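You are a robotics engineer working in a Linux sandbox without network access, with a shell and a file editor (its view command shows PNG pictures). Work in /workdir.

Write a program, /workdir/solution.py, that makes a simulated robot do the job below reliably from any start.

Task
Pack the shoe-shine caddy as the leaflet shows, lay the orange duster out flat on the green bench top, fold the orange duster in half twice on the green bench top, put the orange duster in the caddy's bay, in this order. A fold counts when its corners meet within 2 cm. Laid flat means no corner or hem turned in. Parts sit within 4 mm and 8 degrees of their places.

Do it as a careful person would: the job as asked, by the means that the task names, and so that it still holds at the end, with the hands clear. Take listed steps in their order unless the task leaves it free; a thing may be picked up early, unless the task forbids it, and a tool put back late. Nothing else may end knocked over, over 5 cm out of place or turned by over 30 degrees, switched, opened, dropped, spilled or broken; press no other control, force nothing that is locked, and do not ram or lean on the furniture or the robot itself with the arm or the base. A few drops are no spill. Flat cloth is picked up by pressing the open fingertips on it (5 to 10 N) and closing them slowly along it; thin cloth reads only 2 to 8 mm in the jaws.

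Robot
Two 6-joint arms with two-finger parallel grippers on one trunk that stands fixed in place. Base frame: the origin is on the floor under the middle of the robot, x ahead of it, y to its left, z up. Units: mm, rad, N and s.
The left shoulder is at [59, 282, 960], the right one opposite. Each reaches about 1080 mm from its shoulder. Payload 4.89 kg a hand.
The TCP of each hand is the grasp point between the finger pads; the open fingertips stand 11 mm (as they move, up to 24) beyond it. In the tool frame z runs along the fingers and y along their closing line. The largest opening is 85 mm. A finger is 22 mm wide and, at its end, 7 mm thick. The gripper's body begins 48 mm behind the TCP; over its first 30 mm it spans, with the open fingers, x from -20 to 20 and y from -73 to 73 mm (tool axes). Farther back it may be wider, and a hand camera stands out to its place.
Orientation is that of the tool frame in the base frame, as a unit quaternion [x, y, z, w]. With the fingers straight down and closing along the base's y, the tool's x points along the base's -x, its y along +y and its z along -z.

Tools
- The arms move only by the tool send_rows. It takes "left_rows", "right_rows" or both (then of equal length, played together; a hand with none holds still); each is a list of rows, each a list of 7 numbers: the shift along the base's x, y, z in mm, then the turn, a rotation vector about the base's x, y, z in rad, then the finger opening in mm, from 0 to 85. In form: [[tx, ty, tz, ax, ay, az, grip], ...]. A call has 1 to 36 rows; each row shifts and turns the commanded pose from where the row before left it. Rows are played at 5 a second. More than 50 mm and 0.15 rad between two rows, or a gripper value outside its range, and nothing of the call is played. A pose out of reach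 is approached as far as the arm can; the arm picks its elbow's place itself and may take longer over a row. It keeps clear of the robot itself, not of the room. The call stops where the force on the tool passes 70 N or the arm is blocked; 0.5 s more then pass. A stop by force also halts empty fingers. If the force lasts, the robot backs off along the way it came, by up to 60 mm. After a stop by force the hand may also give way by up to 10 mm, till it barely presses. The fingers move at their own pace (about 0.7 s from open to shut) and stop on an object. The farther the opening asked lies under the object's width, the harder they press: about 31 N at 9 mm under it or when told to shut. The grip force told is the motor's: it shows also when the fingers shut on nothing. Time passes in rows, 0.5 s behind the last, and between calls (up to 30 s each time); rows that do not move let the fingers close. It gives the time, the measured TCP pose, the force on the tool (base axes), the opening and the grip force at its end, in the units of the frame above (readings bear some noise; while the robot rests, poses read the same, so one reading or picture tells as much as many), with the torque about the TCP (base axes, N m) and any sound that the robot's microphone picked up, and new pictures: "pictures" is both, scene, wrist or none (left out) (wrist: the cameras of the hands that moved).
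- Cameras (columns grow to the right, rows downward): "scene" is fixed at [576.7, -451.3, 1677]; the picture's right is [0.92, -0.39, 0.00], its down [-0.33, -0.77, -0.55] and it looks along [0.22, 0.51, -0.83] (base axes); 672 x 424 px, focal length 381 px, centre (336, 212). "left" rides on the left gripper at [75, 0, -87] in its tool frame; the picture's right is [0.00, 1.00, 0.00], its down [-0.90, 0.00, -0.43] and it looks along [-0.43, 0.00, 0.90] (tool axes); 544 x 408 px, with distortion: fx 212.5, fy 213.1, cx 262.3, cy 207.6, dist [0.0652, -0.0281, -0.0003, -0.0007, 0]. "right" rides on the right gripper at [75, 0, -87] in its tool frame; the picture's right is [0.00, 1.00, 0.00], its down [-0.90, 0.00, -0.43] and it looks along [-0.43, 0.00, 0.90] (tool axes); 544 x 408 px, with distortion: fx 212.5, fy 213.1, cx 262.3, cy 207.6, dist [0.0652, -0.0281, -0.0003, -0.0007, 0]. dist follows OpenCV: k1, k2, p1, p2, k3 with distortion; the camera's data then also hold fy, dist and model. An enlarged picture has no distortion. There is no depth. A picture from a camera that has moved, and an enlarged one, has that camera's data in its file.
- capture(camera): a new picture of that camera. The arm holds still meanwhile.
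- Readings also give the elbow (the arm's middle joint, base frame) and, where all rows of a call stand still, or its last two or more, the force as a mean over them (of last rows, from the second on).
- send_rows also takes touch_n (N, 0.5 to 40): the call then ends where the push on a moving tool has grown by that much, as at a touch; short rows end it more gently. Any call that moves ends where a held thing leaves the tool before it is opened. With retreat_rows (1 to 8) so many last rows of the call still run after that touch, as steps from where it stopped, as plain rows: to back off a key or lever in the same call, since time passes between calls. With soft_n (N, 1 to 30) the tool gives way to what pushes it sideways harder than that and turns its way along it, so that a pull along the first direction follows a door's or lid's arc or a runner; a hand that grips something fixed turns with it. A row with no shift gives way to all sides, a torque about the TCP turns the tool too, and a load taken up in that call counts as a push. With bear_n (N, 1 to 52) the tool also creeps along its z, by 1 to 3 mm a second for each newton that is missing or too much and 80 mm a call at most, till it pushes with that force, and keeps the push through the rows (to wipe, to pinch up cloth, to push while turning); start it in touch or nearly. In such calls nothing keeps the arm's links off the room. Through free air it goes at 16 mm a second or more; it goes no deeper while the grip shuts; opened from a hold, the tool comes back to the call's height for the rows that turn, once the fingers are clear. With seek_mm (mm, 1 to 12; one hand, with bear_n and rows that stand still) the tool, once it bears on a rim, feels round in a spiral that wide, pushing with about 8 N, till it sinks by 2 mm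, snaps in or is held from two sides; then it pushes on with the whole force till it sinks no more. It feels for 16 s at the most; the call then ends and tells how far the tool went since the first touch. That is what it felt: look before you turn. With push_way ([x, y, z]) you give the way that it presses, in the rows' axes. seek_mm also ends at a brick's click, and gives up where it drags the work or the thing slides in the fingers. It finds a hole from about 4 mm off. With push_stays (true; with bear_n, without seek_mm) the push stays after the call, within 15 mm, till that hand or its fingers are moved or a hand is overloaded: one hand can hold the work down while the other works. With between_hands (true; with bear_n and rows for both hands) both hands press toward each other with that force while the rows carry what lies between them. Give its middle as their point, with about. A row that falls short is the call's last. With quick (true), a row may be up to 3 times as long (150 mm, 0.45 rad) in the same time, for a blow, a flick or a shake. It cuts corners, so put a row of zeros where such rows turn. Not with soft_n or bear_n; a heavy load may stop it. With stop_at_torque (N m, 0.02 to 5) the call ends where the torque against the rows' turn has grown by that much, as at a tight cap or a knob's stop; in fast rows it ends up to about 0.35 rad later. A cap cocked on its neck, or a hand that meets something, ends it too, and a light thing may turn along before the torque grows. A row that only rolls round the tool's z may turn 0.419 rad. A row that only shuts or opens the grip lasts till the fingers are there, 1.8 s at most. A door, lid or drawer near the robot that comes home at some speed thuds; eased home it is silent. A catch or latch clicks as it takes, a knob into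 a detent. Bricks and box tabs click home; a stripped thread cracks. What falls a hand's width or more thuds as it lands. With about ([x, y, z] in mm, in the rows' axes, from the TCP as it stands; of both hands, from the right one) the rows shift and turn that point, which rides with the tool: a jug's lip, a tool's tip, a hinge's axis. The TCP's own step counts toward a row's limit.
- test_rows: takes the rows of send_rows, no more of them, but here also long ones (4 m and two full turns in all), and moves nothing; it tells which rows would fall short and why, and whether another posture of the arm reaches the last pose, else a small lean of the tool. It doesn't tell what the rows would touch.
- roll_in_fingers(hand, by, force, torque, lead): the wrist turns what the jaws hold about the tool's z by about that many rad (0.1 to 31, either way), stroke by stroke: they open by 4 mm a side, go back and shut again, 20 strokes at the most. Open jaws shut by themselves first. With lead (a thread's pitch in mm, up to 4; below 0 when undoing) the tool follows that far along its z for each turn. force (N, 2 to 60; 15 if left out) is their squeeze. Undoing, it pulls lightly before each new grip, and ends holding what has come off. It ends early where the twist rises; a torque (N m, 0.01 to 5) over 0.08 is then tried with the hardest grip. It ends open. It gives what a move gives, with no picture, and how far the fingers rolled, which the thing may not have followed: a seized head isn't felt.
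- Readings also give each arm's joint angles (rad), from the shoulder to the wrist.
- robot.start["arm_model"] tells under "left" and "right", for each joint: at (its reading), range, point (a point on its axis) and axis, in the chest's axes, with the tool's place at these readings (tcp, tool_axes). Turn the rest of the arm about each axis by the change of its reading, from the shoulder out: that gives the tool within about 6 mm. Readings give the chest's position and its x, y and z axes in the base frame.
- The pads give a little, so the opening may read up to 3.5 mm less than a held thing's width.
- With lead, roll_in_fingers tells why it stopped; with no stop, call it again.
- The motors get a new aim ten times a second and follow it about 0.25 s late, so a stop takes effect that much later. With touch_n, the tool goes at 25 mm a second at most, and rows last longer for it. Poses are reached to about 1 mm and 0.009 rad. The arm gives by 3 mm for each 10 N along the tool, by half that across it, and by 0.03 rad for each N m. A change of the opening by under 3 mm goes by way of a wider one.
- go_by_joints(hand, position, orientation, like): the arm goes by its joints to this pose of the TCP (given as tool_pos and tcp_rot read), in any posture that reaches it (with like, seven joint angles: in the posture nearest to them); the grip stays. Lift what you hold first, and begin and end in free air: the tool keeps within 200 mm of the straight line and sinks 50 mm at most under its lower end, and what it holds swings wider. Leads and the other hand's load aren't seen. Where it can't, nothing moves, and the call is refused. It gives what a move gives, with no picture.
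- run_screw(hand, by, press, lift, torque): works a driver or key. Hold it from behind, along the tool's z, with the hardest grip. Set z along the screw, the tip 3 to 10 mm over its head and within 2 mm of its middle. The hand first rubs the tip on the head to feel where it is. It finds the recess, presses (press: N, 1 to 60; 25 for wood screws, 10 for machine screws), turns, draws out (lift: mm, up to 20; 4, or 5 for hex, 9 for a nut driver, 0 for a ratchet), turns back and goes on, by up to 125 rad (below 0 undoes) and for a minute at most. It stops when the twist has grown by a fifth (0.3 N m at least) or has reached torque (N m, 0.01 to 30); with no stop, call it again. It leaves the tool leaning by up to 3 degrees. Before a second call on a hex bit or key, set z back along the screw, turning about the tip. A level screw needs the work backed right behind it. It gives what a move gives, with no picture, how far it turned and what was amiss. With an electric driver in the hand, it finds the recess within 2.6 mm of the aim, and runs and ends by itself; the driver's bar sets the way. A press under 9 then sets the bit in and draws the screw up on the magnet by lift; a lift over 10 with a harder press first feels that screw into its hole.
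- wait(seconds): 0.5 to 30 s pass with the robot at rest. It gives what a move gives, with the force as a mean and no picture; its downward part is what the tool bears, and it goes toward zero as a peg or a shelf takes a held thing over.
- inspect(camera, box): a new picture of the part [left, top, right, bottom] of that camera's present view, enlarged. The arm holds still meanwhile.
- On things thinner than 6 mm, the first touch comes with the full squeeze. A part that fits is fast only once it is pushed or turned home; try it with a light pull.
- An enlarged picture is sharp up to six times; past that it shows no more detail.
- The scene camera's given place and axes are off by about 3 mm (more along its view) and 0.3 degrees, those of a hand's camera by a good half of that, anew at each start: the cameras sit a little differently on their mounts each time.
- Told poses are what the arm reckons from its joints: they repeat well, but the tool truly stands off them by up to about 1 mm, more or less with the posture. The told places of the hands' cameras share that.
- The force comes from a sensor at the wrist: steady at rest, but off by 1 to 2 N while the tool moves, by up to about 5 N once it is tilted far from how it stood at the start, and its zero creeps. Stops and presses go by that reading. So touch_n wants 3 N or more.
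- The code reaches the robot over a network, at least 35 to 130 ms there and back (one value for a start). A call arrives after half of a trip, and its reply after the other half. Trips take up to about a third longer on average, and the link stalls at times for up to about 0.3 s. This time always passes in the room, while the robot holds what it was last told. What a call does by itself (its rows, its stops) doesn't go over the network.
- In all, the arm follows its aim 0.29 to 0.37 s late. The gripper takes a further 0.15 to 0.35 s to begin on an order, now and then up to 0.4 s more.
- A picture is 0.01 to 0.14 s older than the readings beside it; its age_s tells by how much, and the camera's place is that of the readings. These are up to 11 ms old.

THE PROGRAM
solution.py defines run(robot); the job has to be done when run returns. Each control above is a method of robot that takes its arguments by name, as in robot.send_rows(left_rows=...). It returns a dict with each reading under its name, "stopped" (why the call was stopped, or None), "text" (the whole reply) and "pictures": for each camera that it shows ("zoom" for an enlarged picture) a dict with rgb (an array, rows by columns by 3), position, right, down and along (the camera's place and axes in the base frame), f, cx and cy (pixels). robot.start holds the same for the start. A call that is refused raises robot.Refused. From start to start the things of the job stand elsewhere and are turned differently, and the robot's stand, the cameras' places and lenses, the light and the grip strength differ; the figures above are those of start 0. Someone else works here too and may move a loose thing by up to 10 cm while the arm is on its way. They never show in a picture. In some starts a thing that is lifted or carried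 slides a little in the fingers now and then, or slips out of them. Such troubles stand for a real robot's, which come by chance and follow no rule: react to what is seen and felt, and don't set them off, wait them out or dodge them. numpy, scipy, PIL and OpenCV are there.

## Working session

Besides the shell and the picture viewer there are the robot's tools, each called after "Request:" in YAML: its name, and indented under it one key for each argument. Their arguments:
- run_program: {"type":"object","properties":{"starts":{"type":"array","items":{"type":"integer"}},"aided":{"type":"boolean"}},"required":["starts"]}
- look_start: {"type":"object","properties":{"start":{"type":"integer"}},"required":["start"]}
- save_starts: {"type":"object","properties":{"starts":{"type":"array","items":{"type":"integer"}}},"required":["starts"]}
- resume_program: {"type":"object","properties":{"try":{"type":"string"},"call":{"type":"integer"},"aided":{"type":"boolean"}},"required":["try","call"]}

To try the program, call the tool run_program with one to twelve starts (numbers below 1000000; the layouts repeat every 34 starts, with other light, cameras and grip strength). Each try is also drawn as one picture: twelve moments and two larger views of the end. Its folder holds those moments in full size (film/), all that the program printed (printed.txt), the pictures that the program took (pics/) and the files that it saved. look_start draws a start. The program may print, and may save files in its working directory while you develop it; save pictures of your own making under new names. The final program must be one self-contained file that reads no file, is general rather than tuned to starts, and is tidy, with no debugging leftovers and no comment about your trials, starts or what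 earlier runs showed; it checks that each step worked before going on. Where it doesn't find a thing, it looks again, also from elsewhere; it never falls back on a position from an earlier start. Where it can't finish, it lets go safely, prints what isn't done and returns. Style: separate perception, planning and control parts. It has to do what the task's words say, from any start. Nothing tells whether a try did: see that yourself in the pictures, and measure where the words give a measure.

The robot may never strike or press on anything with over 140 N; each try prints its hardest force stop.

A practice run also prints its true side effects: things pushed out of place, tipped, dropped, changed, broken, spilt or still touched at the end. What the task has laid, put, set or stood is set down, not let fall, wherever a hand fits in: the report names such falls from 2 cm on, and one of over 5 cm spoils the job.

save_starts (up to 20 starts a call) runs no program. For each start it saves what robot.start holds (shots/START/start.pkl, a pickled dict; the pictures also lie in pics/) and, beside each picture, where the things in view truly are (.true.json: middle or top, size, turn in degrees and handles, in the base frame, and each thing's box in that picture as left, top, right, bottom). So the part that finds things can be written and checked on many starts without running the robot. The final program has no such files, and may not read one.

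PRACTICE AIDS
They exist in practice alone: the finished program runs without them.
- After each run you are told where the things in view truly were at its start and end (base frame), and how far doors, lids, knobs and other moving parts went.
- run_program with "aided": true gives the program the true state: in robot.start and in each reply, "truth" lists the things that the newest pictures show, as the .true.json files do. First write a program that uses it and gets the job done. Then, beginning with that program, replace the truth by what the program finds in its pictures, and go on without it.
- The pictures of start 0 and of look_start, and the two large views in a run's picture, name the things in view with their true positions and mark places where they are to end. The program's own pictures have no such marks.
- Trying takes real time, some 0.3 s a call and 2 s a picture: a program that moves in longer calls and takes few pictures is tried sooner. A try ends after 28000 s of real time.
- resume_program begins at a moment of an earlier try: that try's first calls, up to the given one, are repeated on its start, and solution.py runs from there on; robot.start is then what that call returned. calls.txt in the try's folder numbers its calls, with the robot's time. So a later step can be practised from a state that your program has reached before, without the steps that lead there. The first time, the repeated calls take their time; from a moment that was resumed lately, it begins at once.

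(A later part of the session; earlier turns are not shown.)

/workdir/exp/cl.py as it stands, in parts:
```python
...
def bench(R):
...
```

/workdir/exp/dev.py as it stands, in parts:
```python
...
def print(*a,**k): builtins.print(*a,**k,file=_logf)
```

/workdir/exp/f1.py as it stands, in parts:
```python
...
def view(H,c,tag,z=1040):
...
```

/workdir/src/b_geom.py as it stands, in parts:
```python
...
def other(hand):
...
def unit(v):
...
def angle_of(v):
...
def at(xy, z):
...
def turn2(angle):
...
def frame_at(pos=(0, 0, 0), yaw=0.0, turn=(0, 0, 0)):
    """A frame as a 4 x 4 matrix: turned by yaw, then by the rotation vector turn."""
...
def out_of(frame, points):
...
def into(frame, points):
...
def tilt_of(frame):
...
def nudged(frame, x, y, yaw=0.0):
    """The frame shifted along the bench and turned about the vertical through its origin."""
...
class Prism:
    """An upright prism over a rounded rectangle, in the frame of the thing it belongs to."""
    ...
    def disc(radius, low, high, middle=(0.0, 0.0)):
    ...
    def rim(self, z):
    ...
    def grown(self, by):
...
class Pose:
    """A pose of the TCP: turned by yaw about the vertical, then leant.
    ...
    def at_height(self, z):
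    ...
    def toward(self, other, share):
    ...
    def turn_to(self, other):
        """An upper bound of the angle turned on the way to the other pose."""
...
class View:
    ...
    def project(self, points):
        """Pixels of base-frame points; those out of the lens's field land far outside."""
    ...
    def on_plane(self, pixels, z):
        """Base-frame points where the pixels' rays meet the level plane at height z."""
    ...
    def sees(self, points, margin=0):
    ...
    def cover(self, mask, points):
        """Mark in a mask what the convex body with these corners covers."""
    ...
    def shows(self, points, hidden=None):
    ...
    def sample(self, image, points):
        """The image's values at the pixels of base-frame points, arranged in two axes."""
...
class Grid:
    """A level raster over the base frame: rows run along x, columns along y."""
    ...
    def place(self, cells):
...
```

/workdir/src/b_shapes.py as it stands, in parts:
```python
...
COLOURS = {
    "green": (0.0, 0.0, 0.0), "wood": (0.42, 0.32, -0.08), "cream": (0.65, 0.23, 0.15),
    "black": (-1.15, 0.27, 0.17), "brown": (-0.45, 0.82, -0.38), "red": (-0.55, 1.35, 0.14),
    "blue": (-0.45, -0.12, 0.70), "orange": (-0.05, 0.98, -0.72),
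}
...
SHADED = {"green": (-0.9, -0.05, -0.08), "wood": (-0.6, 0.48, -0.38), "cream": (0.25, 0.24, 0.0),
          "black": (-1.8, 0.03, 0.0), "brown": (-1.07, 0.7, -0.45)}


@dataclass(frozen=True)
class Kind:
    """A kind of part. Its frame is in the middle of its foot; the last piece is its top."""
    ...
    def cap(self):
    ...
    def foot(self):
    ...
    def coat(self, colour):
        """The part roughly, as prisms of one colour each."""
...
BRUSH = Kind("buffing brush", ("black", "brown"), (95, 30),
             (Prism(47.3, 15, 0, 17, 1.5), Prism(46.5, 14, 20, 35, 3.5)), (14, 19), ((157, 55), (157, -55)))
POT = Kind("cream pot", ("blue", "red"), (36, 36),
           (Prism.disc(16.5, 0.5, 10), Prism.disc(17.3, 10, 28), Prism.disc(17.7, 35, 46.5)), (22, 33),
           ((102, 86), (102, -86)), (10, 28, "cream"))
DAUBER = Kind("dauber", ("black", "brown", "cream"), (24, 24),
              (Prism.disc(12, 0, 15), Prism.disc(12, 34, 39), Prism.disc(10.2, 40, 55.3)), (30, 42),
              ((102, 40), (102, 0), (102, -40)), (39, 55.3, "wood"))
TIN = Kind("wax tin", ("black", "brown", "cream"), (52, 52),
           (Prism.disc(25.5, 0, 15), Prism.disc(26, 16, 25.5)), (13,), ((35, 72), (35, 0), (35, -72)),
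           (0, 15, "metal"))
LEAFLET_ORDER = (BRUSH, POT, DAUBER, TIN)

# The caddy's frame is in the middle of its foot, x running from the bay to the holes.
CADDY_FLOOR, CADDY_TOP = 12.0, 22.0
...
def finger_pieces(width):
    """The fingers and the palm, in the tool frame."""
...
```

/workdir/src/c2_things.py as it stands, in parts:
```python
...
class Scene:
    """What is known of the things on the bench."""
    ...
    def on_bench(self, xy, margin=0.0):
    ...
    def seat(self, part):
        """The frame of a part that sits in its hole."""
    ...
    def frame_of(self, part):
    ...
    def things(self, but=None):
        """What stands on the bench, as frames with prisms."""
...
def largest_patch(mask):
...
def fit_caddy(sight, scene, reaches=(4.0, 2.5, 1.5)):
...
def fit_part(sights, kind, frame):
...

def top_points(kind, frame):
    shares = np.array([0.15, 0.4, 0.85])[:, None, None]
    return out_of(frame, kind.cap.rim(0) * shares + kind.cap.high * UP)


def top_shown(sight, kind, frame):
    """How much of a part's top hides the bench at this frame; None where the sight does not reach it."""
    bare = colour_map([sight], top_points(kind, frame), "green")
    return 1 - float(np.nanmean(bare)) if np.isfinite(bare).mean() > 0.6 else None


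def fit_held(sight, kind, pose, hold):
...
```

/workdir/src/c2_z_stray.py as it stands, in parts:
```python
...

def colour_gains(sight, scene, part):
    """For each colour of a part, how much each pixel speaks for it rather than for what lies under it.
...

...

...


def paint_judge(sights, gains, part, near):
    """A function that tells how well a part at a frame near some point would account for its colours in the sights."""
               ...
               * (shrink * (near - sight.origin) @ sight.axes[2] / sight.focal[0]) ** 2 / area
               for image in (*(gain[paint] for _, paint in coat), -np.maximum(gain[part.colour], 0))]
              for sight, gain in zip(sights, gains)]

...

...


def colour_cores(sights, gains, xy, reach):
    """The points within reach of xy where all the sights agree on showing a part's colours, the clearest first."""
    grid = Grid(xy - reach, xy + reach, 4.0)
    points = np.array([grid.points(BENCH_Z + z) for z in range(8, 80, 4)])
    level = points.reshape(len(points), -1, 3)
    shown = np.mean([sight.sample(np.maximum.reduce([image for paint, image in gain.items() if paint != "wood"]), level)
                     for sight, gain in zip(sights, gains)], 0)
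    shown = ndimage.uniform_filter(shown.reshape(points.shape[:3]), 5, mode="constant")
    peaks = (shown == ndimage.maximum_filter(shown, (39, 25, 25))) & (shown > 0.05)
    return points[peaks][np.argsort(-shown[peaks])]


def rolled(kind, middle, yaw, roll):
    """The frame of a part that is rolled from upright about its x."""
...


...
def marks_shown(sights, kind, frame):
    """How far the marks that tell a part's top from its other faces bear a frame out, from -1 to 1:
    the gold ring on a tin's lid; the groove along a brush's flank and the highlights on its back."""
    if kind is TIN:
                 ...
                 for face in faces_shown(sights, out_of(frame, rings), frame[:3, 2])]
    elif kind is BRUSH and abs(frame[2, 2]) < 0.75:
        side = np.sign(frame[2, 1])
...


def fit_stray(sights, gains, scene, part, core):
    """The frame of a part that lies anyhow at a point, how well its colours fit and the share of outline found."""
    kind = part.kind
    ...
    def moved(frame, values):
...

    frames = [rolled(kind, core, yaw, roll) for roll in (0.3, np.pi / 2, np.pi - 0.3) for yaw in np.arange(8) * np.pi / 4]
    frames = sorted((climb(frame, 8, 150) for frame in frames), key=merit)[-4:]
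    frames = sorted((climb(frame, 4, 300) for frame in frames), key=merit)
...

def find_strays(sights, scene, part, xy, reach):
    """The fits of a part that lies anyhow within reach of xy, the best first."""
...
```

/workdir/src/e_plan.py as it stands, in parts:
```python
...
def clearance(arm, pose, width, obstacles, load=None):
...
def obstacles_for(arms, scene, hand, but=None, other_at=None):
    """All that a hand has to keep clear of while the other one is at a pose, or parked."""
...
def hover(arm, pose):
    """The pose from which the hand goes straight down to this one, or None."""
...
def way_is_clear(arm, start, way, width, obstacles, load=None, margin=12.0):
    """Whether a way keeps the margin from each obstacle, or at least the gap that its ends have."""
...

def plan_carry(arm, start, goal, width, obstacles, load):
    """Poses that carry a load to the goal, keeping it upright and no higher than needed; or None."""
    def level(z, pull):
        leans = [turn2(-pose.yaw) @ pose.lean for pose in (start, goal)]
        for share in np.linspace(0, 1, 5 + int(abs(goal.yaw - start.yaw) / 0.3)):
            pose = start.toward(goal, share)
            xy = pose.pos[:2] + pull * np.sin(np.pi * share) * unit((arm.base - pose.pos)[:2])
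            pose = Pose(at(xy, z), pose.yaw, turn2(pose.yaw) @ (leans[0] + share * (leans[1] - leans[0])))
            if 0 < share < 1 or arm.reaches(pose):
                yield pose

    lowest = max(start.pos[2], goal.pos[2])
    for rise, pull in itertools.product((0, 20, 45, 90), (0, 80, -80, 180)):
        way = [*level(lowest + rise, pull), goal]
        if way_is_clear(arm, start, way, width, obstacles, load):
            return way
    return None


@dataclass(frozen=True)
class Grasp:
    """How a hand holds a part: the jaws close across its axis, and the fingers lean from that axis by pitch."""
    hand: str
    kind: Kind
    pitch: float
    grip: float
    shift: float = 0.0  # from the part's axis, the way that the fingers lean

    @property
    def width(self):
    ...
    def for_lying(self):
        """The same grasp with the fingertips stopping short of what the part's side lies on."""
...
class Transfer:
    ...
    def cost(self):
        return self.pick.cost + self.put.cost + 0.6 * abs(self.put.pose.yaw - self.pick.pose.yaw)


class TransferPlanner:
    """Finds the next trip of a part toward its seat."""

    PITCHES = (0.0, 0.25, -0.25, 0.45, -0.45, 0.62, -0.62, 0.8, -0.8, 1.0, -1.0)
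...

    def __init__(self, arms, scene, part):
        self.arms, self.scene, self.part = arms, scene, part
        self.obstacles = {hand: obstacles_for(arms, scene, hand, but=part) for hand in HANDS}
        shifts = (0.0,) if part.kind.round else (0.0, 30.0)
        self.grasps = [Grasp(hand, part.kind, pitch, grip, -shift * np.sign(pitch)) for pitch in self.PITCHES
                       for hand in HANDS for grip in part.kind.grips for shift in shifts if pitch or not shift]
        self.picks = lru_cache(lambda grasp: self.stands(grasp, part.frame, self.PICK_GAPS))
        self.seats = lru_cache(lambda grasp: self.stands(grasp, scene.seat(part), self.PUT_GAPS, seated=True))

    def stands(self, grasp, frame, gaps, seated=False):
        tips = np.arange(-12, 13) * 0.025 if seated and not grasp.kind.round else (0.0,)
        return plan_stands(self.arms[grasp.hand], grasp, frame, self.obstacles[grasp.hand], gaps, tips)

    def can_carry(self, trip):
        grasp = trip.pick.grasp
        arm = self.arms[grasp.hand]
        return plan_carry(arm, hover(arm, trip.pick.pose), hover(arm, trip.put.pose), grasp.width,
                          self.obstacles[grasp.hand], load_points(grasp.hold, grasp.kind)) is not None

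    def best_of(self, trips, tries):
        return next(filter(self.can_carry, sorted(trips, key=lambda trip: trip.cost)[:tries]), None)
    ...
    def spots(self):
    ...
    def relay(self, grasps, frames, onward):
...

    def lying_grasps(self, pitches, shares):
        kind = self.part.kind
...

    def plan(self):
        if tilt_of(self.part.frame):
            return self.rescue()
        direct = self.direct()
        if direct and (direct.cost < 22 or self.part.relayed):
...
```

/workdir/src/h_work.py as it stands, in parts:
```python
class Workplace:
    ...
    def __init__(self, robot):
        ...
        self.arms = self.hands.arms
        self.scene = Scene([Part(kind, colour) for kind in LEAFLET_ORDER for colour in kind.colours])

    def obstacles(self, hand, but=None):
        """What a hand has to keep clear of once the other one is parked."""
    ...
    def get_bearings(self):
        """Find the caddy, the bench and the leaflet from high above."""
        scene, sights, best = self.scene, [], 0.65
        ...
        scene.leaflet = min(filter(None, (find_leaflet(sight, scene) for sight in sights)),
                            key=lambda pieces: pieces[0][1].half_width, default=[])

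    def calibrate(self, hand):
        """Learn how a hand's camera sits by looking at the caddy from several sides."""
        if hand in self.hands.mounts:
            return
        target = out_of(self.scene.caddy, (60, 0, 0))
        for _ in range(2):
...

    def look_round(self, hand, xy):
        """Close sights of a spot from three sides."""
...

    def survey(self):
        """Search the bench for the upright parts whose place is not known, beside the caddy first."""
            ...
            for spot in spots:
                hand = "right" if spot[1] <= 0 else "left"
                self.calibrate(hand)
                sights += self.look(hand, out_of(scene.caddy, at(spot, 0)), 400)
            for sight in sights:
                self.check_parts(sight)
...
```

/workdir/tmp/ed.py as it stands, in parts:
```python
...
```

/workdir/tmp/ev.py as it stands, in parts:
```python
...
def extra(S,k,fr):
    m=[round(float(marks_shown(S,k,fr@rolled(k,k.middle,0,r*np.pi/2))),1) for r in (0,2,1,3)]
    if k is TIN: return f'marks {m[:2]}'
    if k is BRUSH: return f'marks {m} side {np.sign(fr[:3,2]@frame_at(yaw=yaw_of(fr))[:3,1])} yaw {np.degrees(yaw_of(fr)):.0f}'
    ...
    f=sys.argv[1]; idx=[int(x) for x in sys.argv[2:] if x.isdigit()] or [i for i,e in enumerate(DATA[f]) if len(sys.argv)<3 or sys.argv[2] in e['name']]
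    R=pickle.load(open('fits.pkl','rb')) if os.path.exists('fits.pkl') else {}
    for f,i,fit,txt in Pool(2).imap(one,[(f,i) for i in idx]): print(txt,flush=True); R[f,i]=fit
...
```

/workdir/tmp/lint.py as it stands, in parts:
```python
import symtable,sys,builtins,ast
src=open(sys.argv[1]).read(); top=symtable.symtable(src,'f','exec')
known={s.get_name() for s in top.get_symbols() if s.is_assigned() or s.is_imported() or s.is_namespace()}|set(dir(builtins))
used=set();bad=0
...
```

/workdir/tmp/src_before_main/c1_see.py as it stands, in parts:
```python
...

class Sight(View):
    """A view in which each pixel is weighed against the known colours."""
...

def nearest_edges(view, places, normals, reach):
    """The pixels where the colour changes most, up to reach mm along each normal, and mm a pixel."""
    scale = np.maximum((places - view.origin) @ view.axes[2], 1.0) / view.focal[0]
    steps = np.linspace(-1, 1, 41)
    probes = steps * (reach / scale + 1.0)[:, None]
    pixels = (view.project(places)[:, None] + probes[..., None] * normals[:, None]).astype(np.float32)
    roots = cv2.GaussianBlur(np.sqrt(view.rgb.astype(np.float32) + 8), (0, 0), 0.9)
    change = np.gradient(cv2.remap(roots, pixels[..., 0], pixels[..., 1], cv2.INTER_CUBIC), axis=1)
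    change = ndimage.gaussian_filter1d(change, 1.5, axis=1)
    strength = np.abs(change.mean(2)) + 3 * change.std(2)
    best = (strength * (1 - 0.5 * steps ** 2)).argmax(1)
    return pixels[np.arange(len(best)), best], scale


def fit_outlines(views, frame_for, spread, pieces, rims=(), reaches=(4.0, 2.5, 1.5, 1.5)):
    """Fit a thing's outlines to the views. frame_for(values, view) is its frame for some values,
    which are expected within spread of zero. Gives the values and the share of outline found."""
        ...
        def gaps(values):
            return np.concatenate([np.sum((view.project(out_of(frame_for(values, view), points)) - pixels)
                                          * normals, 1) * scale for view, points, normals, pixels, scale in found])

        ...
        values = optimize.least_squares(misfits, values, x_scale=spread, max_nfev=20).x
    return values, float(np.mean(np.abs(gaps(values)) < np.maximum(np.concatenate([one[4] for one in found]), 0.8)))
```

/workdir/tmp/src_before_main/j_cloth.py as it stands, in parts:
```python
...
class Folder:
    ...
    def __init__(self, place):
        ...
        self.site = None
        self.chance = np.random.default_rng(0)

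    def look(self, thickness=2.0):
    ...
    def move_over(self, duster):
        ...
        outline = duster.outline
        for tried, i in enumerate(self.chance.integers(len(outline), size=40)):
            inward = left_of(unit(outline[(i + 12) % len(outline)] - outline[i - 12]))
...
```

```bash
cd /workdir/tmp; cat > v4.py <<'E'
from sy import *
R=pickle.load(open('fits.pkl','rb')); ims=[]; D={f:pickle.load(open(f+'.pkl','rb')) for f in('good','bad')}
for a in sys.argv[1:]:
    f='good' if a[0]=='g' else 'bad'; i=int(a[1:]); e=D[f][i]; fr=R[f,i][0]; sc,part,gone=scene_for(e); m=out_of(fr,part.kind.middle)
    for s in e['sights'][:3]:
        s=mk_sight(s); im,M=crop(s,m,75,200)
        for pc in part.kind.pieces:
            px=s.project(out_of(fr,pc.corners))@M[:,:2].T+M[:,2]; cv2.polylines(im,[cv2.convexHull(px.astype(np.int32))],True,(255,0,255))
        cv2.putText(im,f"{a} {e['name']}",(2,12),0,.4,(255,255,0)); ims.append(im)
    ims+=[im*0]*(3-len(e['sights']))
sheet(ims,6)
E
python3 v4.py b11 b16 b17 b35 b51 b60 b62 b57 g12 g26 g87 g0
```

```text
(no output)
```

View /workdir/tmp/a.png

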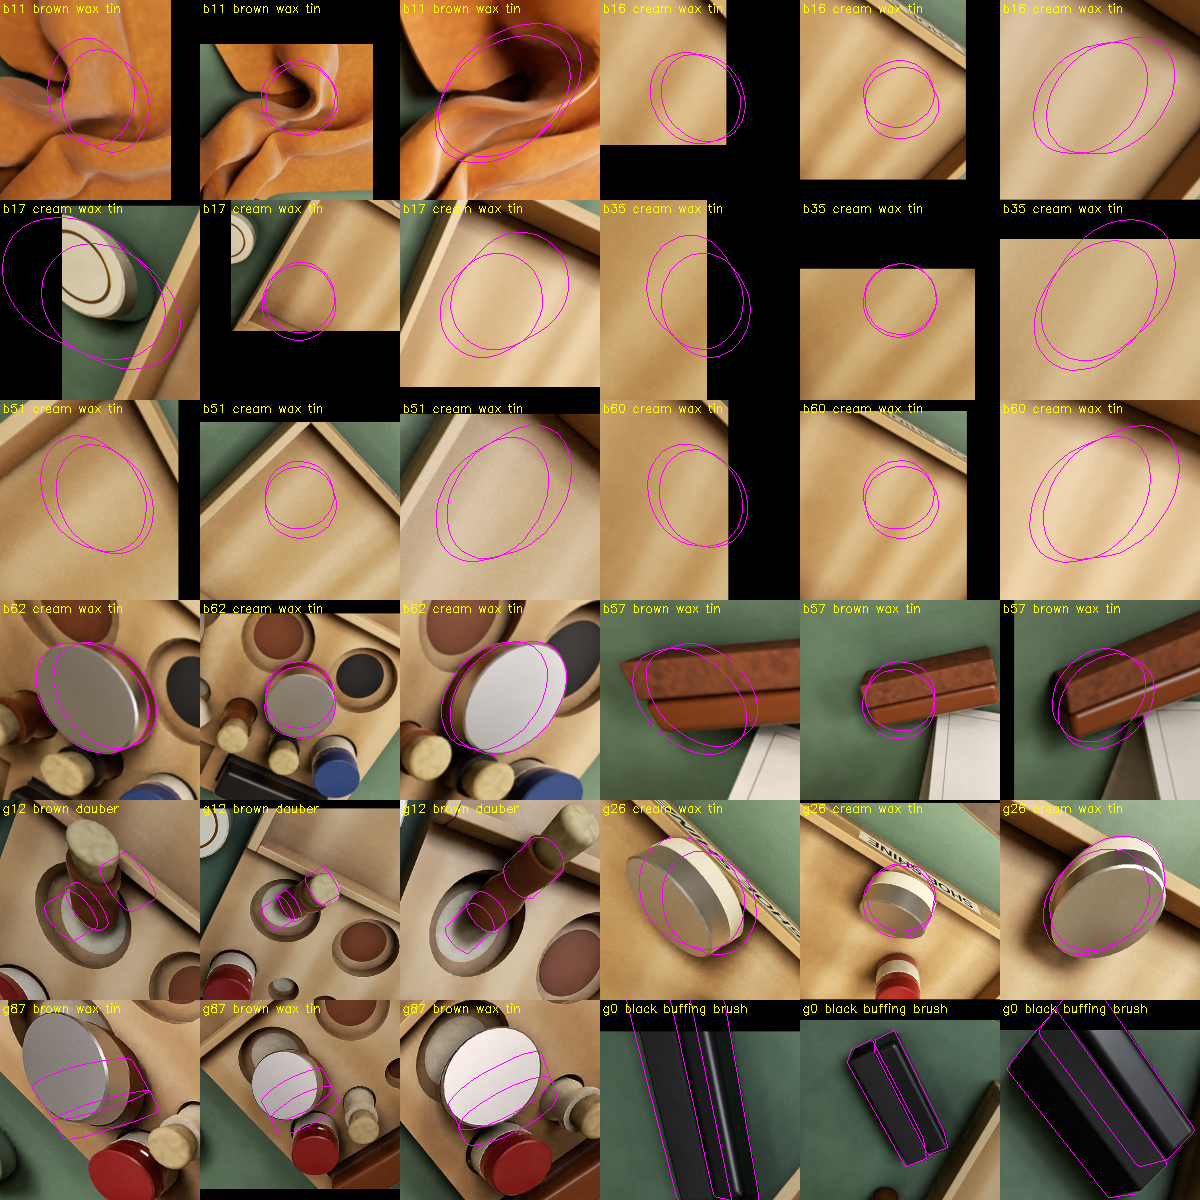

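```bash
cd /workdir/tmp; python3 - <<'E'
from ed import *
between('src/c1_see.py','def nearest_edges','def fit_outlines','''def nearest_edges(view, places, normals, reach):
    """The pixels where the colour changes most, up to reach mm along each normal; mm a pixel; and whether
    that change is an edge's."""
    scale = np.maximum((places - view.origin) @ view.axes[2], 1.0) / view.focal[0]
    steps = np.linspace(-1, 1, 41)
    probes = steps * (reach / scale + 1.0)[:, None]
    pixels = (view.project(places)[:, None] + probes[..., None] * normals[:, None]).astype(np.float32)
    roots = cv2.GaussianBlur(np.sqrt(view.rgb.astype(np.float32) + 8), (0, 0), 0.9)
    change = np.gradient(cv2.remap(roots, pixels[..., 0], pixels[..., 1], cv2.INTER_CUBIC), axis=1)
    change = ndimage.gaussian_filter1d(change, 1.5, axis=1)
    strength = np.abs(change.mean(2)) + 3 * change.std(2)
    best = (strength * (1 - 0.5 * steps ** 2)).argmax(1)
    return pixels[np.arange(len(best)), best], scale, strength.max(1) > EDGE_CONTRAST


''')
sub('src/c1_see.py','for view, points, normals, pixels, scale in found])','for view, points, normals, pixels, scale, _ in found])')
sub('src/c1_see.py','''    return values, float(np.mean(np.abs(gaps(values)) < np.maximum(np.concatenate([one[4] for one in found]), 0.8)))
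''','''    scales, clear = (np.concatenate([one[column] for one in found]) for column in (4, 5))
    return values, float(np.mean(clear & (np.abs(gaps(values)) < np.maximum(scales, 0.8))))
''')
sub('src/c1_see.py','class Sight(View):','EDGE_CONTRAST = 0.025\n\n\nclass Sight(View):')
E
cat > ec.py <<'E'
from sy import *
R=pickle.load(open('fits.pkl','rb')); G=pickle.load(open('good.pkl','rb')); TH=(0,0.015,0.025,0.035,0.05)
def founds(fn):
    global EDGE_CONTRAST
    out=[]
    for EDGE_CONTRAST in TH: out.append(fn())
    return out
rows={}
for i in range(0,len(G),3):
    e=G[i]; fr=R['good',i][0]; sc,part,gone=scene_for(e); S=[mk_sight(s) for s in e['sights']]
    rows.setdefault('part true',[]).append(founds(lambda: fit_part(S[1:2],part.kind,fr)[1]))
    rows.setdefault('part off',[]).append(founds(lambda: fit_part(S[1:2],part.kind,nudged(fr,30,-30))[1]))
for d in sorted(glob.glob('/workdir/runs/089_start*')):
    L=pickle.load(open(d+'/log.pkl','rb')); X=pickle.load(open(d+'/extra.pkl','rb')); mount=X[0][4]
    T={t['name']:t for n,c,p,tt in L[:8] for t in tt or []}; cad=frame_at([*T['shoe-shine caddy']['centre'][:2],740]); sc=Scene([],cad)
    for k,tag in((0,'caddy high'),(3,'caddy mid'),(4,'caddy mid2')):
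        n,c,p,t=L[k]; s=Sight(p,mount)
        if s.sees(cad[None,:3,3],40)[0]:
            rows.setdefault(tag,[]).append(founds(lambda: fit_caddy(s,sc,(8.,5.,3.) if k==0 else (4,2.5,1.5))[1])); rows.setdefault(tag+' off',[]).append(founds(lambda: fit_caddy(s,Scene([],nudged(cad,22,17,.1)))[1]))
    for x in X[:2]:
        n,c,p,t=[l for l in L if l[0]==x[0]-1][0] if any(l[0]==x[0]-1 for l in L) else (0,0,None,0)
        if p is None: continue
        s=Sight(p,x[4]); s.cover(s.hidden,out_of(x[2]@x[3],BRUSH.foot.corners*1.1))
        for pc in finger_pieces(x[5]): s.cover(s.hidden,out_of(x[2],pc.corners))
        rows.setdefault('holes',[]).append(founds(lambda: fit_caddy(s,sc)[1])); rows.setdefault('holes off',[]).append(founds(lambda: fit_caddy(s,Scene([],nudged(cad,22,17,.1)))[1]))
np.set_printoptions(precision=2)
for k,v in rows.items(): print(k,len(v),'min',np.min(v,0),'med',np.median(v,0),'max',np.max(v,0))
E
OMP_NUM_THREADS=1 python3 ec.py
```

```text
part true 31 min [0.42 0.42 0.42 0.42 0.42] med [0.82 0.82 0.82 0.82 0.82] max [0.97 0.97 0.97 0.97 0.97]
part off 31 min [0.09 0.09 0.09 0.09 0.09] med [0.28 0.28 0.28 0.28 0.28] max [0.6 0.6 0.6 0.6 0.6]
caddy high 12 min [0.84 0.84 0.84 0.84 0.84] med [0.9 0.9 0.9 0.9 0.9] max [0.94 0.94 0.94 0.94 0.94]
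caddy high off 12 min [0.47 0.47 0.47 0.47 0.47] med [0.53 0.53 0.53 0.53 0.53] max [0.64 0.64 0.64 0.64 0.64]
caddy mid 12 min [0.83 0.83 0.83 0.83 0.83] med [0.98 0.98 0.98 0.98 0.98] max [0.99 0.99 0.99 0.99 0.99]
caddy mid off 12 min [0.15 0.15 0.15 0.15 0.15] med [0.21 0.21 0.21 0.21 0.21] max [0.51 0.51 0.51 0.51 0.51]
caddy mid2 12 min [0.89 0.89 0.89 0.89 0.89] med [0.97 0.97 0.97 0.97 0.97] max [0.99 0.99 0.99 0.99 0.99]
caddy mid2 off 12 min [0.16 0.16 0.16 0.16 0.16] med [0.21 0.21 0.21 0.21 0.21] max [0.24 0.24 0.24 0.24 0.24]
holes 19 min [0.75 0.75 0.75 0.75 0.75] med [0.91 0.91 0.91 0.91 0.91] max [0.97 0.97 0.97 0.97 0.97]
holes off 19 min [0.16 0.16 0.16 0.16 0.16] med [0.23 0.23 0.23 0.23 0.23] max [0.34 0.34 0.34 0.34 0.34]
```

```bash
cd /workdir/tmp; python3 - <<'E'
from ed import *
sub('tmp/ec.py','''    global EDGE_CONTRAST
    out=[]
    for EDGE_CONTRAST in TH: out.append(fn())''','''    import sy
    out=[]
    for sy.EDGE_CONTRAST in TH: out.append(fn())''')
sub('tmp/ec.py','np.set_printoptions(precision=2)','''B=pickle.load(open('bad.pkl','rb'))
for i in (16,35,36,51,52,60):
    e=B[i]; sc,part,gone=scene_for(e); S=[mk_sight(s) for s in e['sights']]; rows.setdefault('blank',[]).append(founds(lambda: fit_part(S,part.kind,R['bad',i][0])[1]))
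np.set_printoptions(precision=2)''')
E
OMP_NUM_THREADS=1 python3 ec.py; cat > mt.py <<'E'
from sy import *
np.set_printoptions(precision=2)
R=pickle.load(open('fits.pkl','rb')); B=pickle.load(open('bad.pkl','rb')); G=pickle.load(open('good.pkl','rb'))
def tone(s,m): return np.median(s.sample(s.tones,(m+np.c_[np.random.randn(30,2)*4,np.zeros(30)])[None])[0],0)
for tag,e,m in [(f'b{i}',B[i],out_of(R['bad',i][0],(0,0,0))) for i in (16,35,36,51,52,60,62,29)]+[(f'g{i}',G[i],G[i]['truth']['centre']+10*UP) for i in (87,80,26,35,44,45,63,89)]:
    print(tag,*[tone(mk_sight(s),m) for s in e['sights']])
E
python3 mt.py
```

```text
part true 31 min [0.55 0.49 0.42 0.36 0.31] med [0.84 0.83 0.82 0.82 0.8 ] max [0.97 0.97 0.97 0.97 0.95]
part off 31 min [0.53 0.16 0.09 0.05 0.01] med [0.66 0.52 0.28 0.16 0.1 ] max [0.75 0.72 0.6  0.46 0.38]
caddy high 12 min [0.84 0.84 0.84 0.83 0.8 ] med [0.9  0.9  0.9  0.9  0.89] max [0.94 0.94 0.94 0.94 0.93]
caddy high off 12 min [0.71 0.56 0.47 0.39 0.29] med [0.76 0.62 0.53 0.45 0.35] max [0.84 0.73 0.64 0.54 0.44]
caddy mid 12 min [0.83 0.83 0.83 0.83 0.83] med [0.98 0.98 0.98 0.98 0.98] max [0.99 0.99 0.99 0.99 0.99]
caddy mid off 12 min [0.48 0.25 0.15 0.12 0.09] med [0.53 0.35 0.21 0.16 0.13] max [0.77 0.64 0.51 0.45 0.37]
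caddy mid2 12 min [0.89 0.89 0.89 0.89 0.89] med [0.97 0.97 0.97 0.97 0.97] max [0.99 0.99 0.99 0.99 0.99]
caddy mid2 off 12 min [0.52 0.26 0.16 0.13 0.1 ] med [0.53 0.31 0.21 0.16 0.13] max [0.55 0.46 0.24 0.17 0.14]
holes 19 min [0.75 0.75 0.75 0.75 0.75] med [0.91 0.91 0.91 0.91 0.91] max [0.97 0.97 0.97 0.97 0.97]
holes off 19 min [0.47 0.21 0.16 0.15 0.11] med [0.55 0.37 0.23 0.18 0.15] max [0.6  0.47 0.34 0.27 0.23]
blank 6 min [0.65 0.4  0.12 0.01 0.  ] med [0.67 0.55 0.16 0.07 0.02] max [0.69 0.68 0.44 0.17 0.04]
b16 [ 0.56  0.32 -0.06] [ 0.27  0.35 -0.18] [ 0.19  0.26 -0.1 ]
b35 [ 0.34  0.4  -0.16] [ 0.43  0.36 -0.09] [ 0.31  0.23 -0.01]
b36 [ 0.88  0.35 -0.03] [ 0.94  0.32 -0.03] [0.8  0.25 0.01]
b51 [ 0.66  0.33 -0.03] [ 0.57  0.33 -0.07] [ 0.42  0.27 -0.03]
b52 [ 0.41  0.38 -0.12] [ 0.51  0.27 -0.03] [0.32 0.22 0.01]
b60 [ 0.74  0.33 -0.  ] [ 0.55  0.38 -0.14] [ 0.51  0.35 -0.02]
b62 [0.37 0.29 0.12] [-0.    0.27  0.11] [0.31 0.17 0.18]
b29 [0.2  0.27 0.14] [0.08 0.27 0.12] [0.63 0.17 0.22]
g87 [0.34 0.23 0.19] [0.85 0.23 0.22] [1.04 0.22 0.21]
g80 [0.12 0.36 0.02] [0.25 0.32 0.08] [0.22 0.24 0.06]
g26 [-0.    0.36 -0.02] [-0.22  0.38 -0.09] [-0.22  0.24 -0.03]
g35 [0.75 0.24 0.14] [0.74 0.23 0.14] [0.61 0.21 0.12]
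g44 [0.62 0.21 0.09] [0.45 0.21 0.08] [0.34 0.17 0.06]
g45 [0.58 0.22 0.1 ] [0.43 0.21 0.08] [0.34 0.17 0.06]
g63 [0.73 0.22 0.17] [0.66 0.21 0.16] [0.59 0.19 0.15]
g89 [0.75 0.24 0.06] [0.63 0.22 0.06] [0.46 0.19 0.06]
```

```bash
cd /workdir/tmp; python3 - <<'E'
from ed import *
sub('src/c1_see.py','EDGE_CONTRAST = 0.025','EDGE_CONTRAST = 0.035')
sub('src/b_shapes.py','''"brown": (-1.07, 0.7, -0.45)}
''','''"brown": (-1.07, 0.7, -0.45)}
METAL = (0.4, 0.24, 0.17)  # where it does not mirror what it lies on
''')
between('src/c2_z_stray.py','def colour_gains','def paint_judge','''def tone_odds(sight, tone, spread):
    return np.exp(-0.5 * (((sight.tones - np.float32(tone)) / np.float32(spread)) ** 2).sum(2))


def distractions(sight, scene):
    """A mask of the pixels that show the fingers, the leaflet, the duster or what is off the bench."""
    ground = sight.on_plane(np.dstack(np.indices(sight.size)).swapaxes(0, 1), BENCH_Z)
    mask = sight.hidden | ~scene.on_bench(ground[..., :2], 5)
    for frame, piece in scene.leaflet:
        sight.cover(mask, out_of(frame, piece.grown(10).corners))
    cloth = ground[largest_patch(ndimage.binary_closing(sight.likeness["orange"] > 0.6, iterations=3))]
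    if len(cloth) * ((sight.origin[2] - BENCH_Z) / sight.focal[0]) ** 2 > 5000:
        sight.cover(mask, cloth[::20])
    return mask


def colour_gains(sight, scene, part):
    """For each colour of a part, how much each pixel speaks for it rather than for what lies under it.
    A colour counts for nothing where a known thing has it."""
    odds = {name: np.exp(-0.5 * colour_misfit(sight.tones, name)) for name in COLOURS}
    for name, shaded in SHADED.items():
        odds[name] += tone_odds(sight, shaded, (0.5, 0.09, 0.14))
    total = sum(odds.values()) + 1e-3
    unknown = distractions(sight, scene)
    known = {name: unknown.copy() for name in (*COLOURS, "metal")}
    for frame, piece in scene.things(but=part):
        sight.cover(known["wood"] if frame is scene.caddy else unknown, out_of(frame, piece.corners))
    for one in scene.parts:
        sight.cover(known[one.colour], out_of(scene.seat(one), replace(one.kind.foot, high=0).corners))
        for piece, paint in one.kind.coat(one.colour) if one is not part and scene.frame_of(one) is not None else ():
            sight.cover(known[paint], out_of(scene.frame_of(one), piece.corners))

    def gain(paint):
        if paint == "metal":
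            return tone_odds(sight, METAL, (0.55, 0.09, 0.075)) * (1 - (known["cream"] | known["metal"])) - 0.1
        under = odds["green"] + odds["orange"] + odds["wood"] * (paint != "wood")
        return (odds[paint] * (1 - known[paint]) - under * (1 - unknown)) / total

    return {paint: gain(paint) for _, paint in part.kind.coat(part.colour)}


def any_colour(gain):
    """How much each pixel speaks for one of a part's colours. Wood is too common to count."""
    return np.maximum.reduce([image for paint, image in gain.items() if paint != "wood"])


''')
sub('src/c2_z_stray.py','-np.maximum(gain[part.colour], 0))]','-np.maximum(any_colour(gain), 0))]')
sub('src/c2_z_stray.py','''    shown = np.mean([sight.sample(np.maximum.reduce([image for paint, image in gain.items() if paint != "wood"]), level)
                     for sight, gain in zip(sights, gains)], 0)''','''    shown = np.mean([sight.sample(any_colour(gain), level) for sight, gain in zip(sights, gains)], 0)''')
sub('src/c2_z_stray.py','''    elif kind is BRUSH and abs''','''    elif kind is POT:
        marks = []
        for sight in sights:
            eye = into(frame, sight.origin) - kind.middle
            lines = np.array([[at(17 * turn2(turn) @ unit(eye[:2]), z) for turn in (-0.4, 0, 0.4)] for z in (13, 16, 30.5, 33.5)])
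            if abs(unit(eye)[2]) < 0.95 and sight.shows(out_of(frame, lines)).all():
                label, bare = sight.sample(sight.tones[..., 0], out_of(frame, lines)).reshape(2, -1).mean(1)
                marks.append(1 + 2 * (label - bare))
    elif kind is BRUSH and abs''')
sub('src/c2_z_stray.py','''    the gold ring on a tin's lid; the groove''','''    the gold ring on a tin's lid; a pot's low label; the groove''')
sub('src/c2_z_stray.py','for frame in frames), key=merit)[-4:]','for frame in frames), key=merit)[-6:]')
sub('tmp/ev.py',"if k is TIN: return","if k in(TIN,POT): return")
E
export OMP_NUM_THREADS=1; time python3 ev.py good > ev.txt; grep -E "<<<|NONE|pot" ev.txt; echo; awk '{for(i=1;i<=NF;i++){if($i=="merit")m=$(i+1); if($i=="found")f=$(i+1)}; if(m<0.3||f<0.5)print}' ev.txt; python3 ev.py bad > evb.txt; grep -c NONE evb.txt; grep -v NONE evb.txt | awk '{for(i=1;i<=NF;i++){if($i=="merit")m=$(i+1); if($i=="found")f=$(i+1)}; if(m>0.15&&f>0.3)print}'
```

```text
good 4 blue cream pot t90 z18 err 1.4 dtilt 0 merit 0.99 found 0.68 gone 1 marks [1.0, -1.0] 4s
good 12 brown dauber t43 z40 err 18.0 dtilt 127 merit 0.21 found 0.51 gone 0  4s <<<
good 17 blue cream pot t72 z36 err 1.3 dtilt 1 merit 0.87 found 0.63 gone 1 marks [1.0, -1.0] 4s
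good 18 blue cream pot t90 z18 err 1.5 dtilt 0 merit 0.94 found 0.69 gone 1 marks [1.0, -1.0] 4s
good 19 red cream pot t90 z18 err 1.0 dtilt 0 merit 0.84 found 0.68 gone 1 marks [1.0, -1.0] 3s
good 20 red cream pot t0 z35 err 0.4 dtilt 0 merit 0.58 found 0.88 gone 1 marks [1.0, -1.0] 3s
good 21 red cream pot t0 z35 err 0.7 dtilt 0 merit 0.59 found 0.87 gone 1 marks [1.0, -1.0] 3s
good 26 cream wax tin t141 z38 err 14.6 dtilt 39 merit 0.00 found 0.46 gone 4 marks [0.0, -0.7] 3s <<<
good 30 red cream pot t0 z23 err 0.9 dtilt 0 merit 0.77 found 0.84 gone 0 marks [1.0, -1.0] 4s
good 39 blue cream pot t90 z18 err 0.9 dtilt 0 merit 0.94 found 0.62 gone 1 marks [1.0, -1.0] 4s
good 40 red cream pot t0 z23 err 1.2 dtilt 0 merit 0.76 found 0.85 gone 1 marks [1.0, -1.0] 4s
good 47 blue cream pot t0 z23 err 2.2 dtilt 0 merit 0.75 found 0.81 gone 0 marks [1.0, -1.0] 4s
good 61 blue cream pot t0 z23 err 0.7 dtilt 0 merit 0.69 found 0.81 gone 0 marks [1.0, -1.0] 4s
good 62 red cream pot t0 z35 err 1.3 dtilt 0 merit 0.32 found 0.81 gone 0 marks [1.0, -1.0] 4s
good 69 blue cream pot t180 z23 err 1.6 dtilt 0 merit 0.71 found 0.56 gone 1 marks [0.5, -0.5] 4s
good 70 red cream pot t90 z18 err 1.9 dtilt 0 merit 0.91 found 0.71 gone 1 marks [1.0, -1.0] 4s
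good 80 black wax tin t123 z40 err 11.6 dtilt -25 merit 0.17 found 0.45 gone 3 marks [0.0, 0.0] 4s <<<
good 82 black buffing brush t0 z41 err 4.6 dtilt 0 merit 0.33 found 0.92 gone 0 marks [-0.0, -1.0, -0.4, -0.4] side 0.0 yaw 95 5s <<<
good 83 blue cream pot t0 z46 err 1.1 dtilt 0 merit 0.72 found 0.83 gone 0 marks [1.0, -1.0] 4s

good 0 black buffing brush t90 z15 err 2.8 dtilt 0 merit 0.85 found 0.42 gone 0 marks [1.0, -0.4, -1.0, -0.0] side -1.0 yaw -131 3s
good 1 black buffing brush t90 z15 err 2.8 dtilt 0 merit 0.85 found 0.44 gone 0 marks [1.0, -0.4, -1.0, -0.0] side -1.0 yaw -131 3s
good 12 brown dauber t43 z40 err 18.0 dtilt 127 merit 0.21 found 0.51 gone 0  4s <<<
good 26 cream wax tin t141 z38 err 14.6 dtilt 39 merit 0.00 found 0.46 gone 4 marks [0.0, -0.7] 3s <<<
good 31 black dauber t56 z37 err 2.1 dtilt -2 merit 0.26 found 0.63 gone 0  4s
good 75 black buffing brush t0 z41 err 2.6 dtilt 0 merit 0.29 found 0.78 gone 0 marks [-0.0, -1.0, -0.6, -0.6] side 0.0 yaw 91 4s
good 80 black wax tin t123 z40 err 11.6 dtilt -25 merit 0.17 found 0.45 gone 3 marks [0.0, 0.0] 4s <<<
good 87 brown wax tin t157 z34 err 2.4 dtilt -1 merit 0.27 found 0.85 gone 1 marks [0.0, -0.9] 4s
16
bad 9 brown wax tin t0 z13 err 262.4 dtilt 10 merit 1.35 found 0.44 gone 2 marks [0.9, 0.0] 4s
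bad 10 brown wax tin t0 z13 err 317.4 dtilt 0 merit 1.00 found 0.51 gone 2 marks [0.7, 0.0] 4s
bad 11 brown wax tin t0 z25 err 266.0 dtilt 0 merit 0.33 found 0.33 gone 0 marks [0.8, 0.0] 6s
bad 12 brown wax tin t0 z25 err 299.6 dtilt 0 merit 0.24 found 0.40 gone 0 marks [-0.0, 0.0] 4s
bad 15 brown wax tin t0 z25 err 263.6 dtilt 0 merit 0.23 found 0.38 gone 0 marks [1.0, 0.0] 3s
bad 17 cream wax tin t0 z13 err 0.6 dtilt 0 merit 0.38 found 0.92 gone 2 marks [0.0, 0.0] 3s
bad 18 black dauber t90 z12 err 208.3 dtilt 21 merit 0.42 found 0.34 gone 1  4s
bad 28 brown wax tin t0 z13 err 426.8 dtilt 30 merit 0.32 found 0.50 gone 2 marks [0.1, 0.0] 3s
bad 29 cream wax tin t18 z46 err 70.0 dtilt 162 merit 0.96 found 0.91 gone 4 marks [0.0, -0.9] 3s
bad 31 brown wax tin t0 z13 err 221.7 dtilt 0 merit 0.59 found 0.38 gone 3 marks [0.5, 0.0] 4s
bad 34 black wax tin t0 z13 err 211.1 dtilt 0 merit 1.00 found 0.50 gone 2 marks [0.8, 0.0] 6s
bad 50 brown wax tin t0 z13 err 257.8 dtilt 0 merit 0.72 found 0.52 gone 4 marks [0.9, 0.0] 4s
bad 57 brown wax tin t180 z36 err 289.2 dtilt -180 merit 0.68 found 0.32 gone 2 marks [-0.1, 0.0] 3s
bad 62 cream wax tin t0 z25 err 173.9 dtilt 180 merit 0.76 found 0.91 gone 4 marks [0.0, -0.9] 4s
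real	2m42.184s
user	5m18.213s
sys	0m0.945s
```

```bash
cd /workdir/tmp; python3 - <<'E'
from ed import *
# ---- shapes
sub('src/b_shapes.py','''LEAFLET_ORDER = (BRUSH, POT, DAUBER, TIN)
''','''LEAFLET_ORDER = (BRUSH, POT, DAUBER, TIN)
BRUSH_ON_ITS_SIDE = Kind("buffing brush", (), (95, 35), (Prism(47.3, 17.5, 0, 29.5, 2),), (9,), ())
''')
# ---- perception
sub('src/c2_things.py','''def top_points(kind, frame):
    shares = np.array([0.15, 0.4, 0.85])[:, None, None]
    return out_of(frame, kind.cap.rim(0) * shares + kind.cap.high * UP)


def top_shown(sight, kind, frame):
    """How much of a part's top hides the bench at this frame; None where the sight does not reach it."""
    bare = colour_map([sight], top_points(kind, frame), "green")
''','''def top_shown(sight, kind, frame):
    """How much of a part's top hides the bench at this frame; None where the sight does not reach it."""
    top = kind.middle if tilt_of(frame) else 2 * kind.middle
    shares = np.array([0.15, 0.4, 0.85])[:, None, None] * (0.6 if tilt_of(frame) else 1.0)
    bare = colour_map([sight], out_of(frame, kind.cap.rim(0) * shares + top), "green")
''')
sub('src/c2_z_stray.py','''    frames = [rolled(kind, core, yaw, roll) for roll in (0.3, np.pi / 2, np.pi - 0.3) for yaw in np.arange(8) * np.pi / 4]
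''','''    turns = (0.3, 0, 0), (np.pi / 2, 0, 0), (np.pi - 0.3, 0, 0) if kind.round else (0, 1.3, 0)
    frames = [frame_at(core, yaw) @ frame_at(turn=turn) @ frame_at(-kind.middle) for turn in turns for yaw in np.arange(8) * np.pi / 4]
''')
between('src/c2_z_stray.py','def colour_cores','def rolled','''def colour_cores(sights, gains, xy, reach):
    """The points within reach of xy where the sights agree on showing a part's colours, the clearest first."""
    grid = Grid(xy - reach, xy + reach, 4.0)
    points = np.array([grid.points(BENCH_Z + z) for z in range(8, 80, 4)])
    level = points.reshape(len(points), -1, 3)
    shown = np.mean([sight.sample(any_colour(gain), level) for sight, gain in zip(sights, gains)], 0)
    shown = ndimage.uniform_filter(shown.reshape(points.shape[:3]), 5, mode="constant")
    peaks = (shown == ndimage.maximum_filter(shown, (39, 25, 25))) & (shown > 0.05)
    note("cores", None, np.c_[points[peaks], shown[peaks]])
    return points[peaks][np.argsort(-shown[peaks])]


''')
between('src/c2_z_stray.py','def find_strays',None,'''def stray_spots(sights, scene, part, xy):
    """Where a part might lie in the wider surroundings of xy, the likeliest spots first."""
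    gains = [colour_gains(sight, scene, part) for sight in sights]
    return colour_cores(sights, gains, xy, 220)[:3, :2] if sights else []


def find_stray(sights, scene, part, xy):
    """The frame of a part that lies anyhow close to xy, or None."""
    gains = [colour_gains(sight, scene, part) for sight in sights]
    cores = colour_cores(sights, gains, xy, 45)[:2] if len(sights) > 1 else []
    fits = [fit_stray(sights, gains, scene, part, core) for core in cores]
    note("stray", part, sights, xy, fits)
    return next((frame for frame, merit, found in fits if merit > 0.15 and found + 0.3 * min(merit, 1) > 0.64), None)
''')
sub('src/c2_z_stray.py','''    """The frame of a part that lies anyhow at a point, how well''','''    """The best frame for a part that lies anyhow at a point, how well''')
# ---- work
between('src/h_work.py','    def look_round','    def survey','''    def spots_round(self, hand, xy):
        """Three spots round a point, from over which it shows from different sides; other ones each time."""
        outward = angle_of(xy - self.arms[hand].base[:2]) + self.chance.uniform(-0.4, 0.4)
        return xy + np.array([(20, 135), (-110, 0), (20, -135)]) @ turn2(outward).T

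    def search(self, part, spots):
        """Look for a part that may lie anyhow, round one spot after the other."""
        tried = []
        for spot in spots:
            hand = self.nearer_hand(spot)
            sights = [sight for target in self.spots_round(hand, spot) for sight in self.look(hand, target, 420)]
            note("wide", part, sights, spot)
            for xy in stray_spots(sights, self.scene, part, spot):
                if part.frame is None and all(np.linalg.norm(xy - before) > 25 for before in tried):
                    tried.append(xy)
                    part.frame = find_stray(self.look_closely(xy), self.scene, part, xy)
            if part.frame is not None:
                return

    def look_closely(self, xy):
        hand, box = self.nearer_hand(xy), Prism.disc(65, BENCH_Z, BENCH_Z + 80, tuple(xy)).corners
        return [self.hands.close_up(hand, box) for target in self.spots_round(hand, xy) if self.go_to_look(hand, target, 300)]

''')
sub('src/h_work.py','''for colour in kind.colours])
''','''for colour in kind.colours])
        self.chance = np.random.default_rng(0)
''')
sub('src/h_work.py','''        if hand in self.hands.mounts:
            return
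''','')
sub('src/h_work.py','''                hand = "right" if spot[1] <= 0 else "left"
                self.calibrate(hand)
                sights += self.look(hand, out_of(scene.caddy, at(spot, 0)), 400)
''','''                sights += self.look("right" if spot[1] <= 0 else "left", out_of(scene.caddy, at(spot, 0)), 400)
''')
sub('src/h_work.py','''                            key=lambda pieces: pieces[0][1].half_width, default=[])
''','''                            key=lambda pieces: pieces[0][1].half_width, default=[])
        for hand in HANDS:
            self.calibrate(hand)
''')
sub('src/h_work.py','''        """Find the caddy, the bench and the leaflet from high above."""''','''        """Find the caddy, the bench and the leaflet from high above, and learn how the cameras sit."""''')
sub('src/j_cloth.py','''        self.chance = np.random.default_rng(0)
''','')
sub('src/j_cloth.py','self.chance.integers','self.place.chance.integers')
# ---- planning
between('src/e_plan.py','def plan_carry','@dataclass(frozen=True)\nclass Grasp','''def plan_carry(arm, start, goal, width, obstacles, load):
    """Poses that carry a load from one pose to over another one; or None.
    The load stays upright and no higher than needed, so that it could not fall far."""
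    low = [(frame, piece) for frame, piece in obstacles if piece.high < 100]
    leans = [turn2(-pose.yaw) @ pose.lean for pose in (start, goal)]
    count = 2 + int(np.linalg.norm(goal.pos - start.pos) / 30 + start.turn_to(goal) / 0.2)

    def station(share, pull):
        pose = start.toward(goal, share)
        xy = pose.pos[:2] + pull * np.sin(np.pi * share) * unit((arm.base - pose.pos)[:2])
        pose = Pose(at(xy, min(start.pos[2], goal.pos[2])), pose.yaw, turn2(pose.yaw) @ (leans[0] + share * (leans[1] - leans[0])))
        return next((above for above in (pose.moved(rise * UP) for rise in range(20, 170, 10))
                     if clearance(arm, above, width, low, load) > 15), None)

    def way_with(pull):
        poses = list(itertools.takewhile(bool, (station(share, pull) for share in np.linspace(0, 1, count))))
        if len(poses) < count:
            return None
        heights = np.array([pose.pos[2] for pose in poses])
        heights[0] = max(heights[0], start.pos[2])
        heights = np.minimum(np.maximum.accumulate(heights), np.maximum.accumulate(heights[::-1])[::-1])
        raised = (pose.at_height(z) for pose, z in zip(poses, ndimage.maximum_filter1d(heights, 3)))
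        way = [high if arm.reaches(high) else pose for high, pose in zip(raised, poses)]
        return way if way_is_clear(arm, way[0], way[1:], width, obstacles, load) else None

    return next(filter(None, map(way_with, (0, 80, -80, 180))), None)


''')
sub('src/e_plan.py','''        return self.pick.cost + self.put.cost + 0.6 * abs(self.put.pose.yaw - self.pick.pose.yaw)
''','''        return self.pick.cost + self.put.cost + 0.6 * abs(self.put.pose.yaw - self.pick.pose.yaw)

    @property
    def motion(self):
        return self.put.pose.frame @ np.linalg.inv(self.pick.pose.frame)
''')
sub('src/e_plan.py','''plan_carry(arm, hover(arm, trip.pick.pose), hover(arm, trip.put.pose), grasp.width,
                          self''','''plan_carry(arm, trip.pick.pose, trip.put.pose, grasp.width,
                          self''')
between('src/e_plan.py','    def __init__(self, arms, scene, part):','    def stands(','''    def __init__(self, arms, scene, part):
        self.arms, self.scene, self.part = arms, scene, part
        self.obstacles = {hand: obstacles_for(arms, scene, hand, but=part) for hand in HANDS}
        self.grasps = self.grasps_for(part.kind)
        self.picks = lru_cache(lambda grasp: self.stands(grasp, self.frame_as(grasp.kind), self.PICK_GAPS))
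        self.seats = lru_cache(lambda grasp: self.stands(grasp, scene.seat(part), self.PUT_GAPS, seated=True))

    def grasps_for(self, kind):
        shifts = (0.0,) if kind.round else (0.0, 30.0)
        return [Grasp(hand, kind, pitch, grip, -shift * np.sign(pitch)) for pitch in self.PITCHES
                for hand in HANDS for grip in kind.grips for shift in shifts if pitch or not shift]

    def frame_as(self, kind):
        """The part's frame; that of a brush on its side is turned so that its upper flank counts as the top."""
        frame = self.part.frame
        if kind is not BRUSH_ON_ITS_SIDE:
            return frame
        return frame @ rolled(kind, BRUSH.middle, 0, -np.sign(frame[2, 1]) * np.pi / 2)

''')
between('src/e_plan.py','    def lying_grasps','    def plan(self)','''    def lay_aside(self, grasps, stances, seconds):
        """The best trip to a free spot, to be left there in one of some stances for one of the grasps `seconds`."""
        frames = [frame_at(spot, yaw) @ stance for spot in self.spots() for yaw in np.arange(8) * np.pi / 4 for stance in stances]
        return self.relay(grasps, frames, lambda frame: [
            pick.cost for grasp, turn in seconds for pick in self.stands(grasp, frame @ turn, self.PICK_GAPS)[:1]])[0]

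    def lying_grasps(self, pitches, shares):
        kind = self.part.kind
        return [Grasp(hand, kind, sign * pitch, share * kind.cap.high).for_lying()
                for hand in HANDS for sign in (1, -1) for pitch in pitches for share in shares]

    def rescue_round(self):
        """Stand a tilted or lying part up on a free spot, or else lay it down where that can be done."""
        kind = self.part.kind
        raising = self.lying_grasps((0.6, 0.8, 1.0), (0.4,))
        shifting = self.lying_grasps(np.pi / 2 + np.arange(-2, 3) * 0.35, (-0.2, 0.1, 0.35, 0.6))
        lying = rolled(kind, kind.foot.half_width * UP, 0, np.pi / 2)
        return self.stand_aside(self.grasps + raising)[0] or self.lay_aside(shifting, [lying], [(grasp, np.eye(4)) for grasp in raising])

    def rescue_brush(self):
        """Set a tilted brush straight on a free spot. One that lies on its side is first stood on end."""
        side = BRUSH_ON_ITS_SIDE
        if abs(self.part.frame[2, 1]) < 0.7:
            return self.stand_aside(self.grasps)[0]
        across = self.grasps_for(side)
        on_end = [frame_at(side.foot.half_length * UP, turn=(0, turn, 0)) @ frame_at(-side.middle) for turn in (np.pi / 2, -np.pi / 2)]
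        return (self.lay_aside([grasp for grasp in across if grasp.shift], on_end, [])
                or self.lay_aside(across, [np.eye(4)], []))

''')
sub('src/e_plan.py','''            return self.rescue()
''','''            return self.rescue_round() if self.part.kind.round else self.rescue_brush()
''')
E
```

```text
(no output)
```

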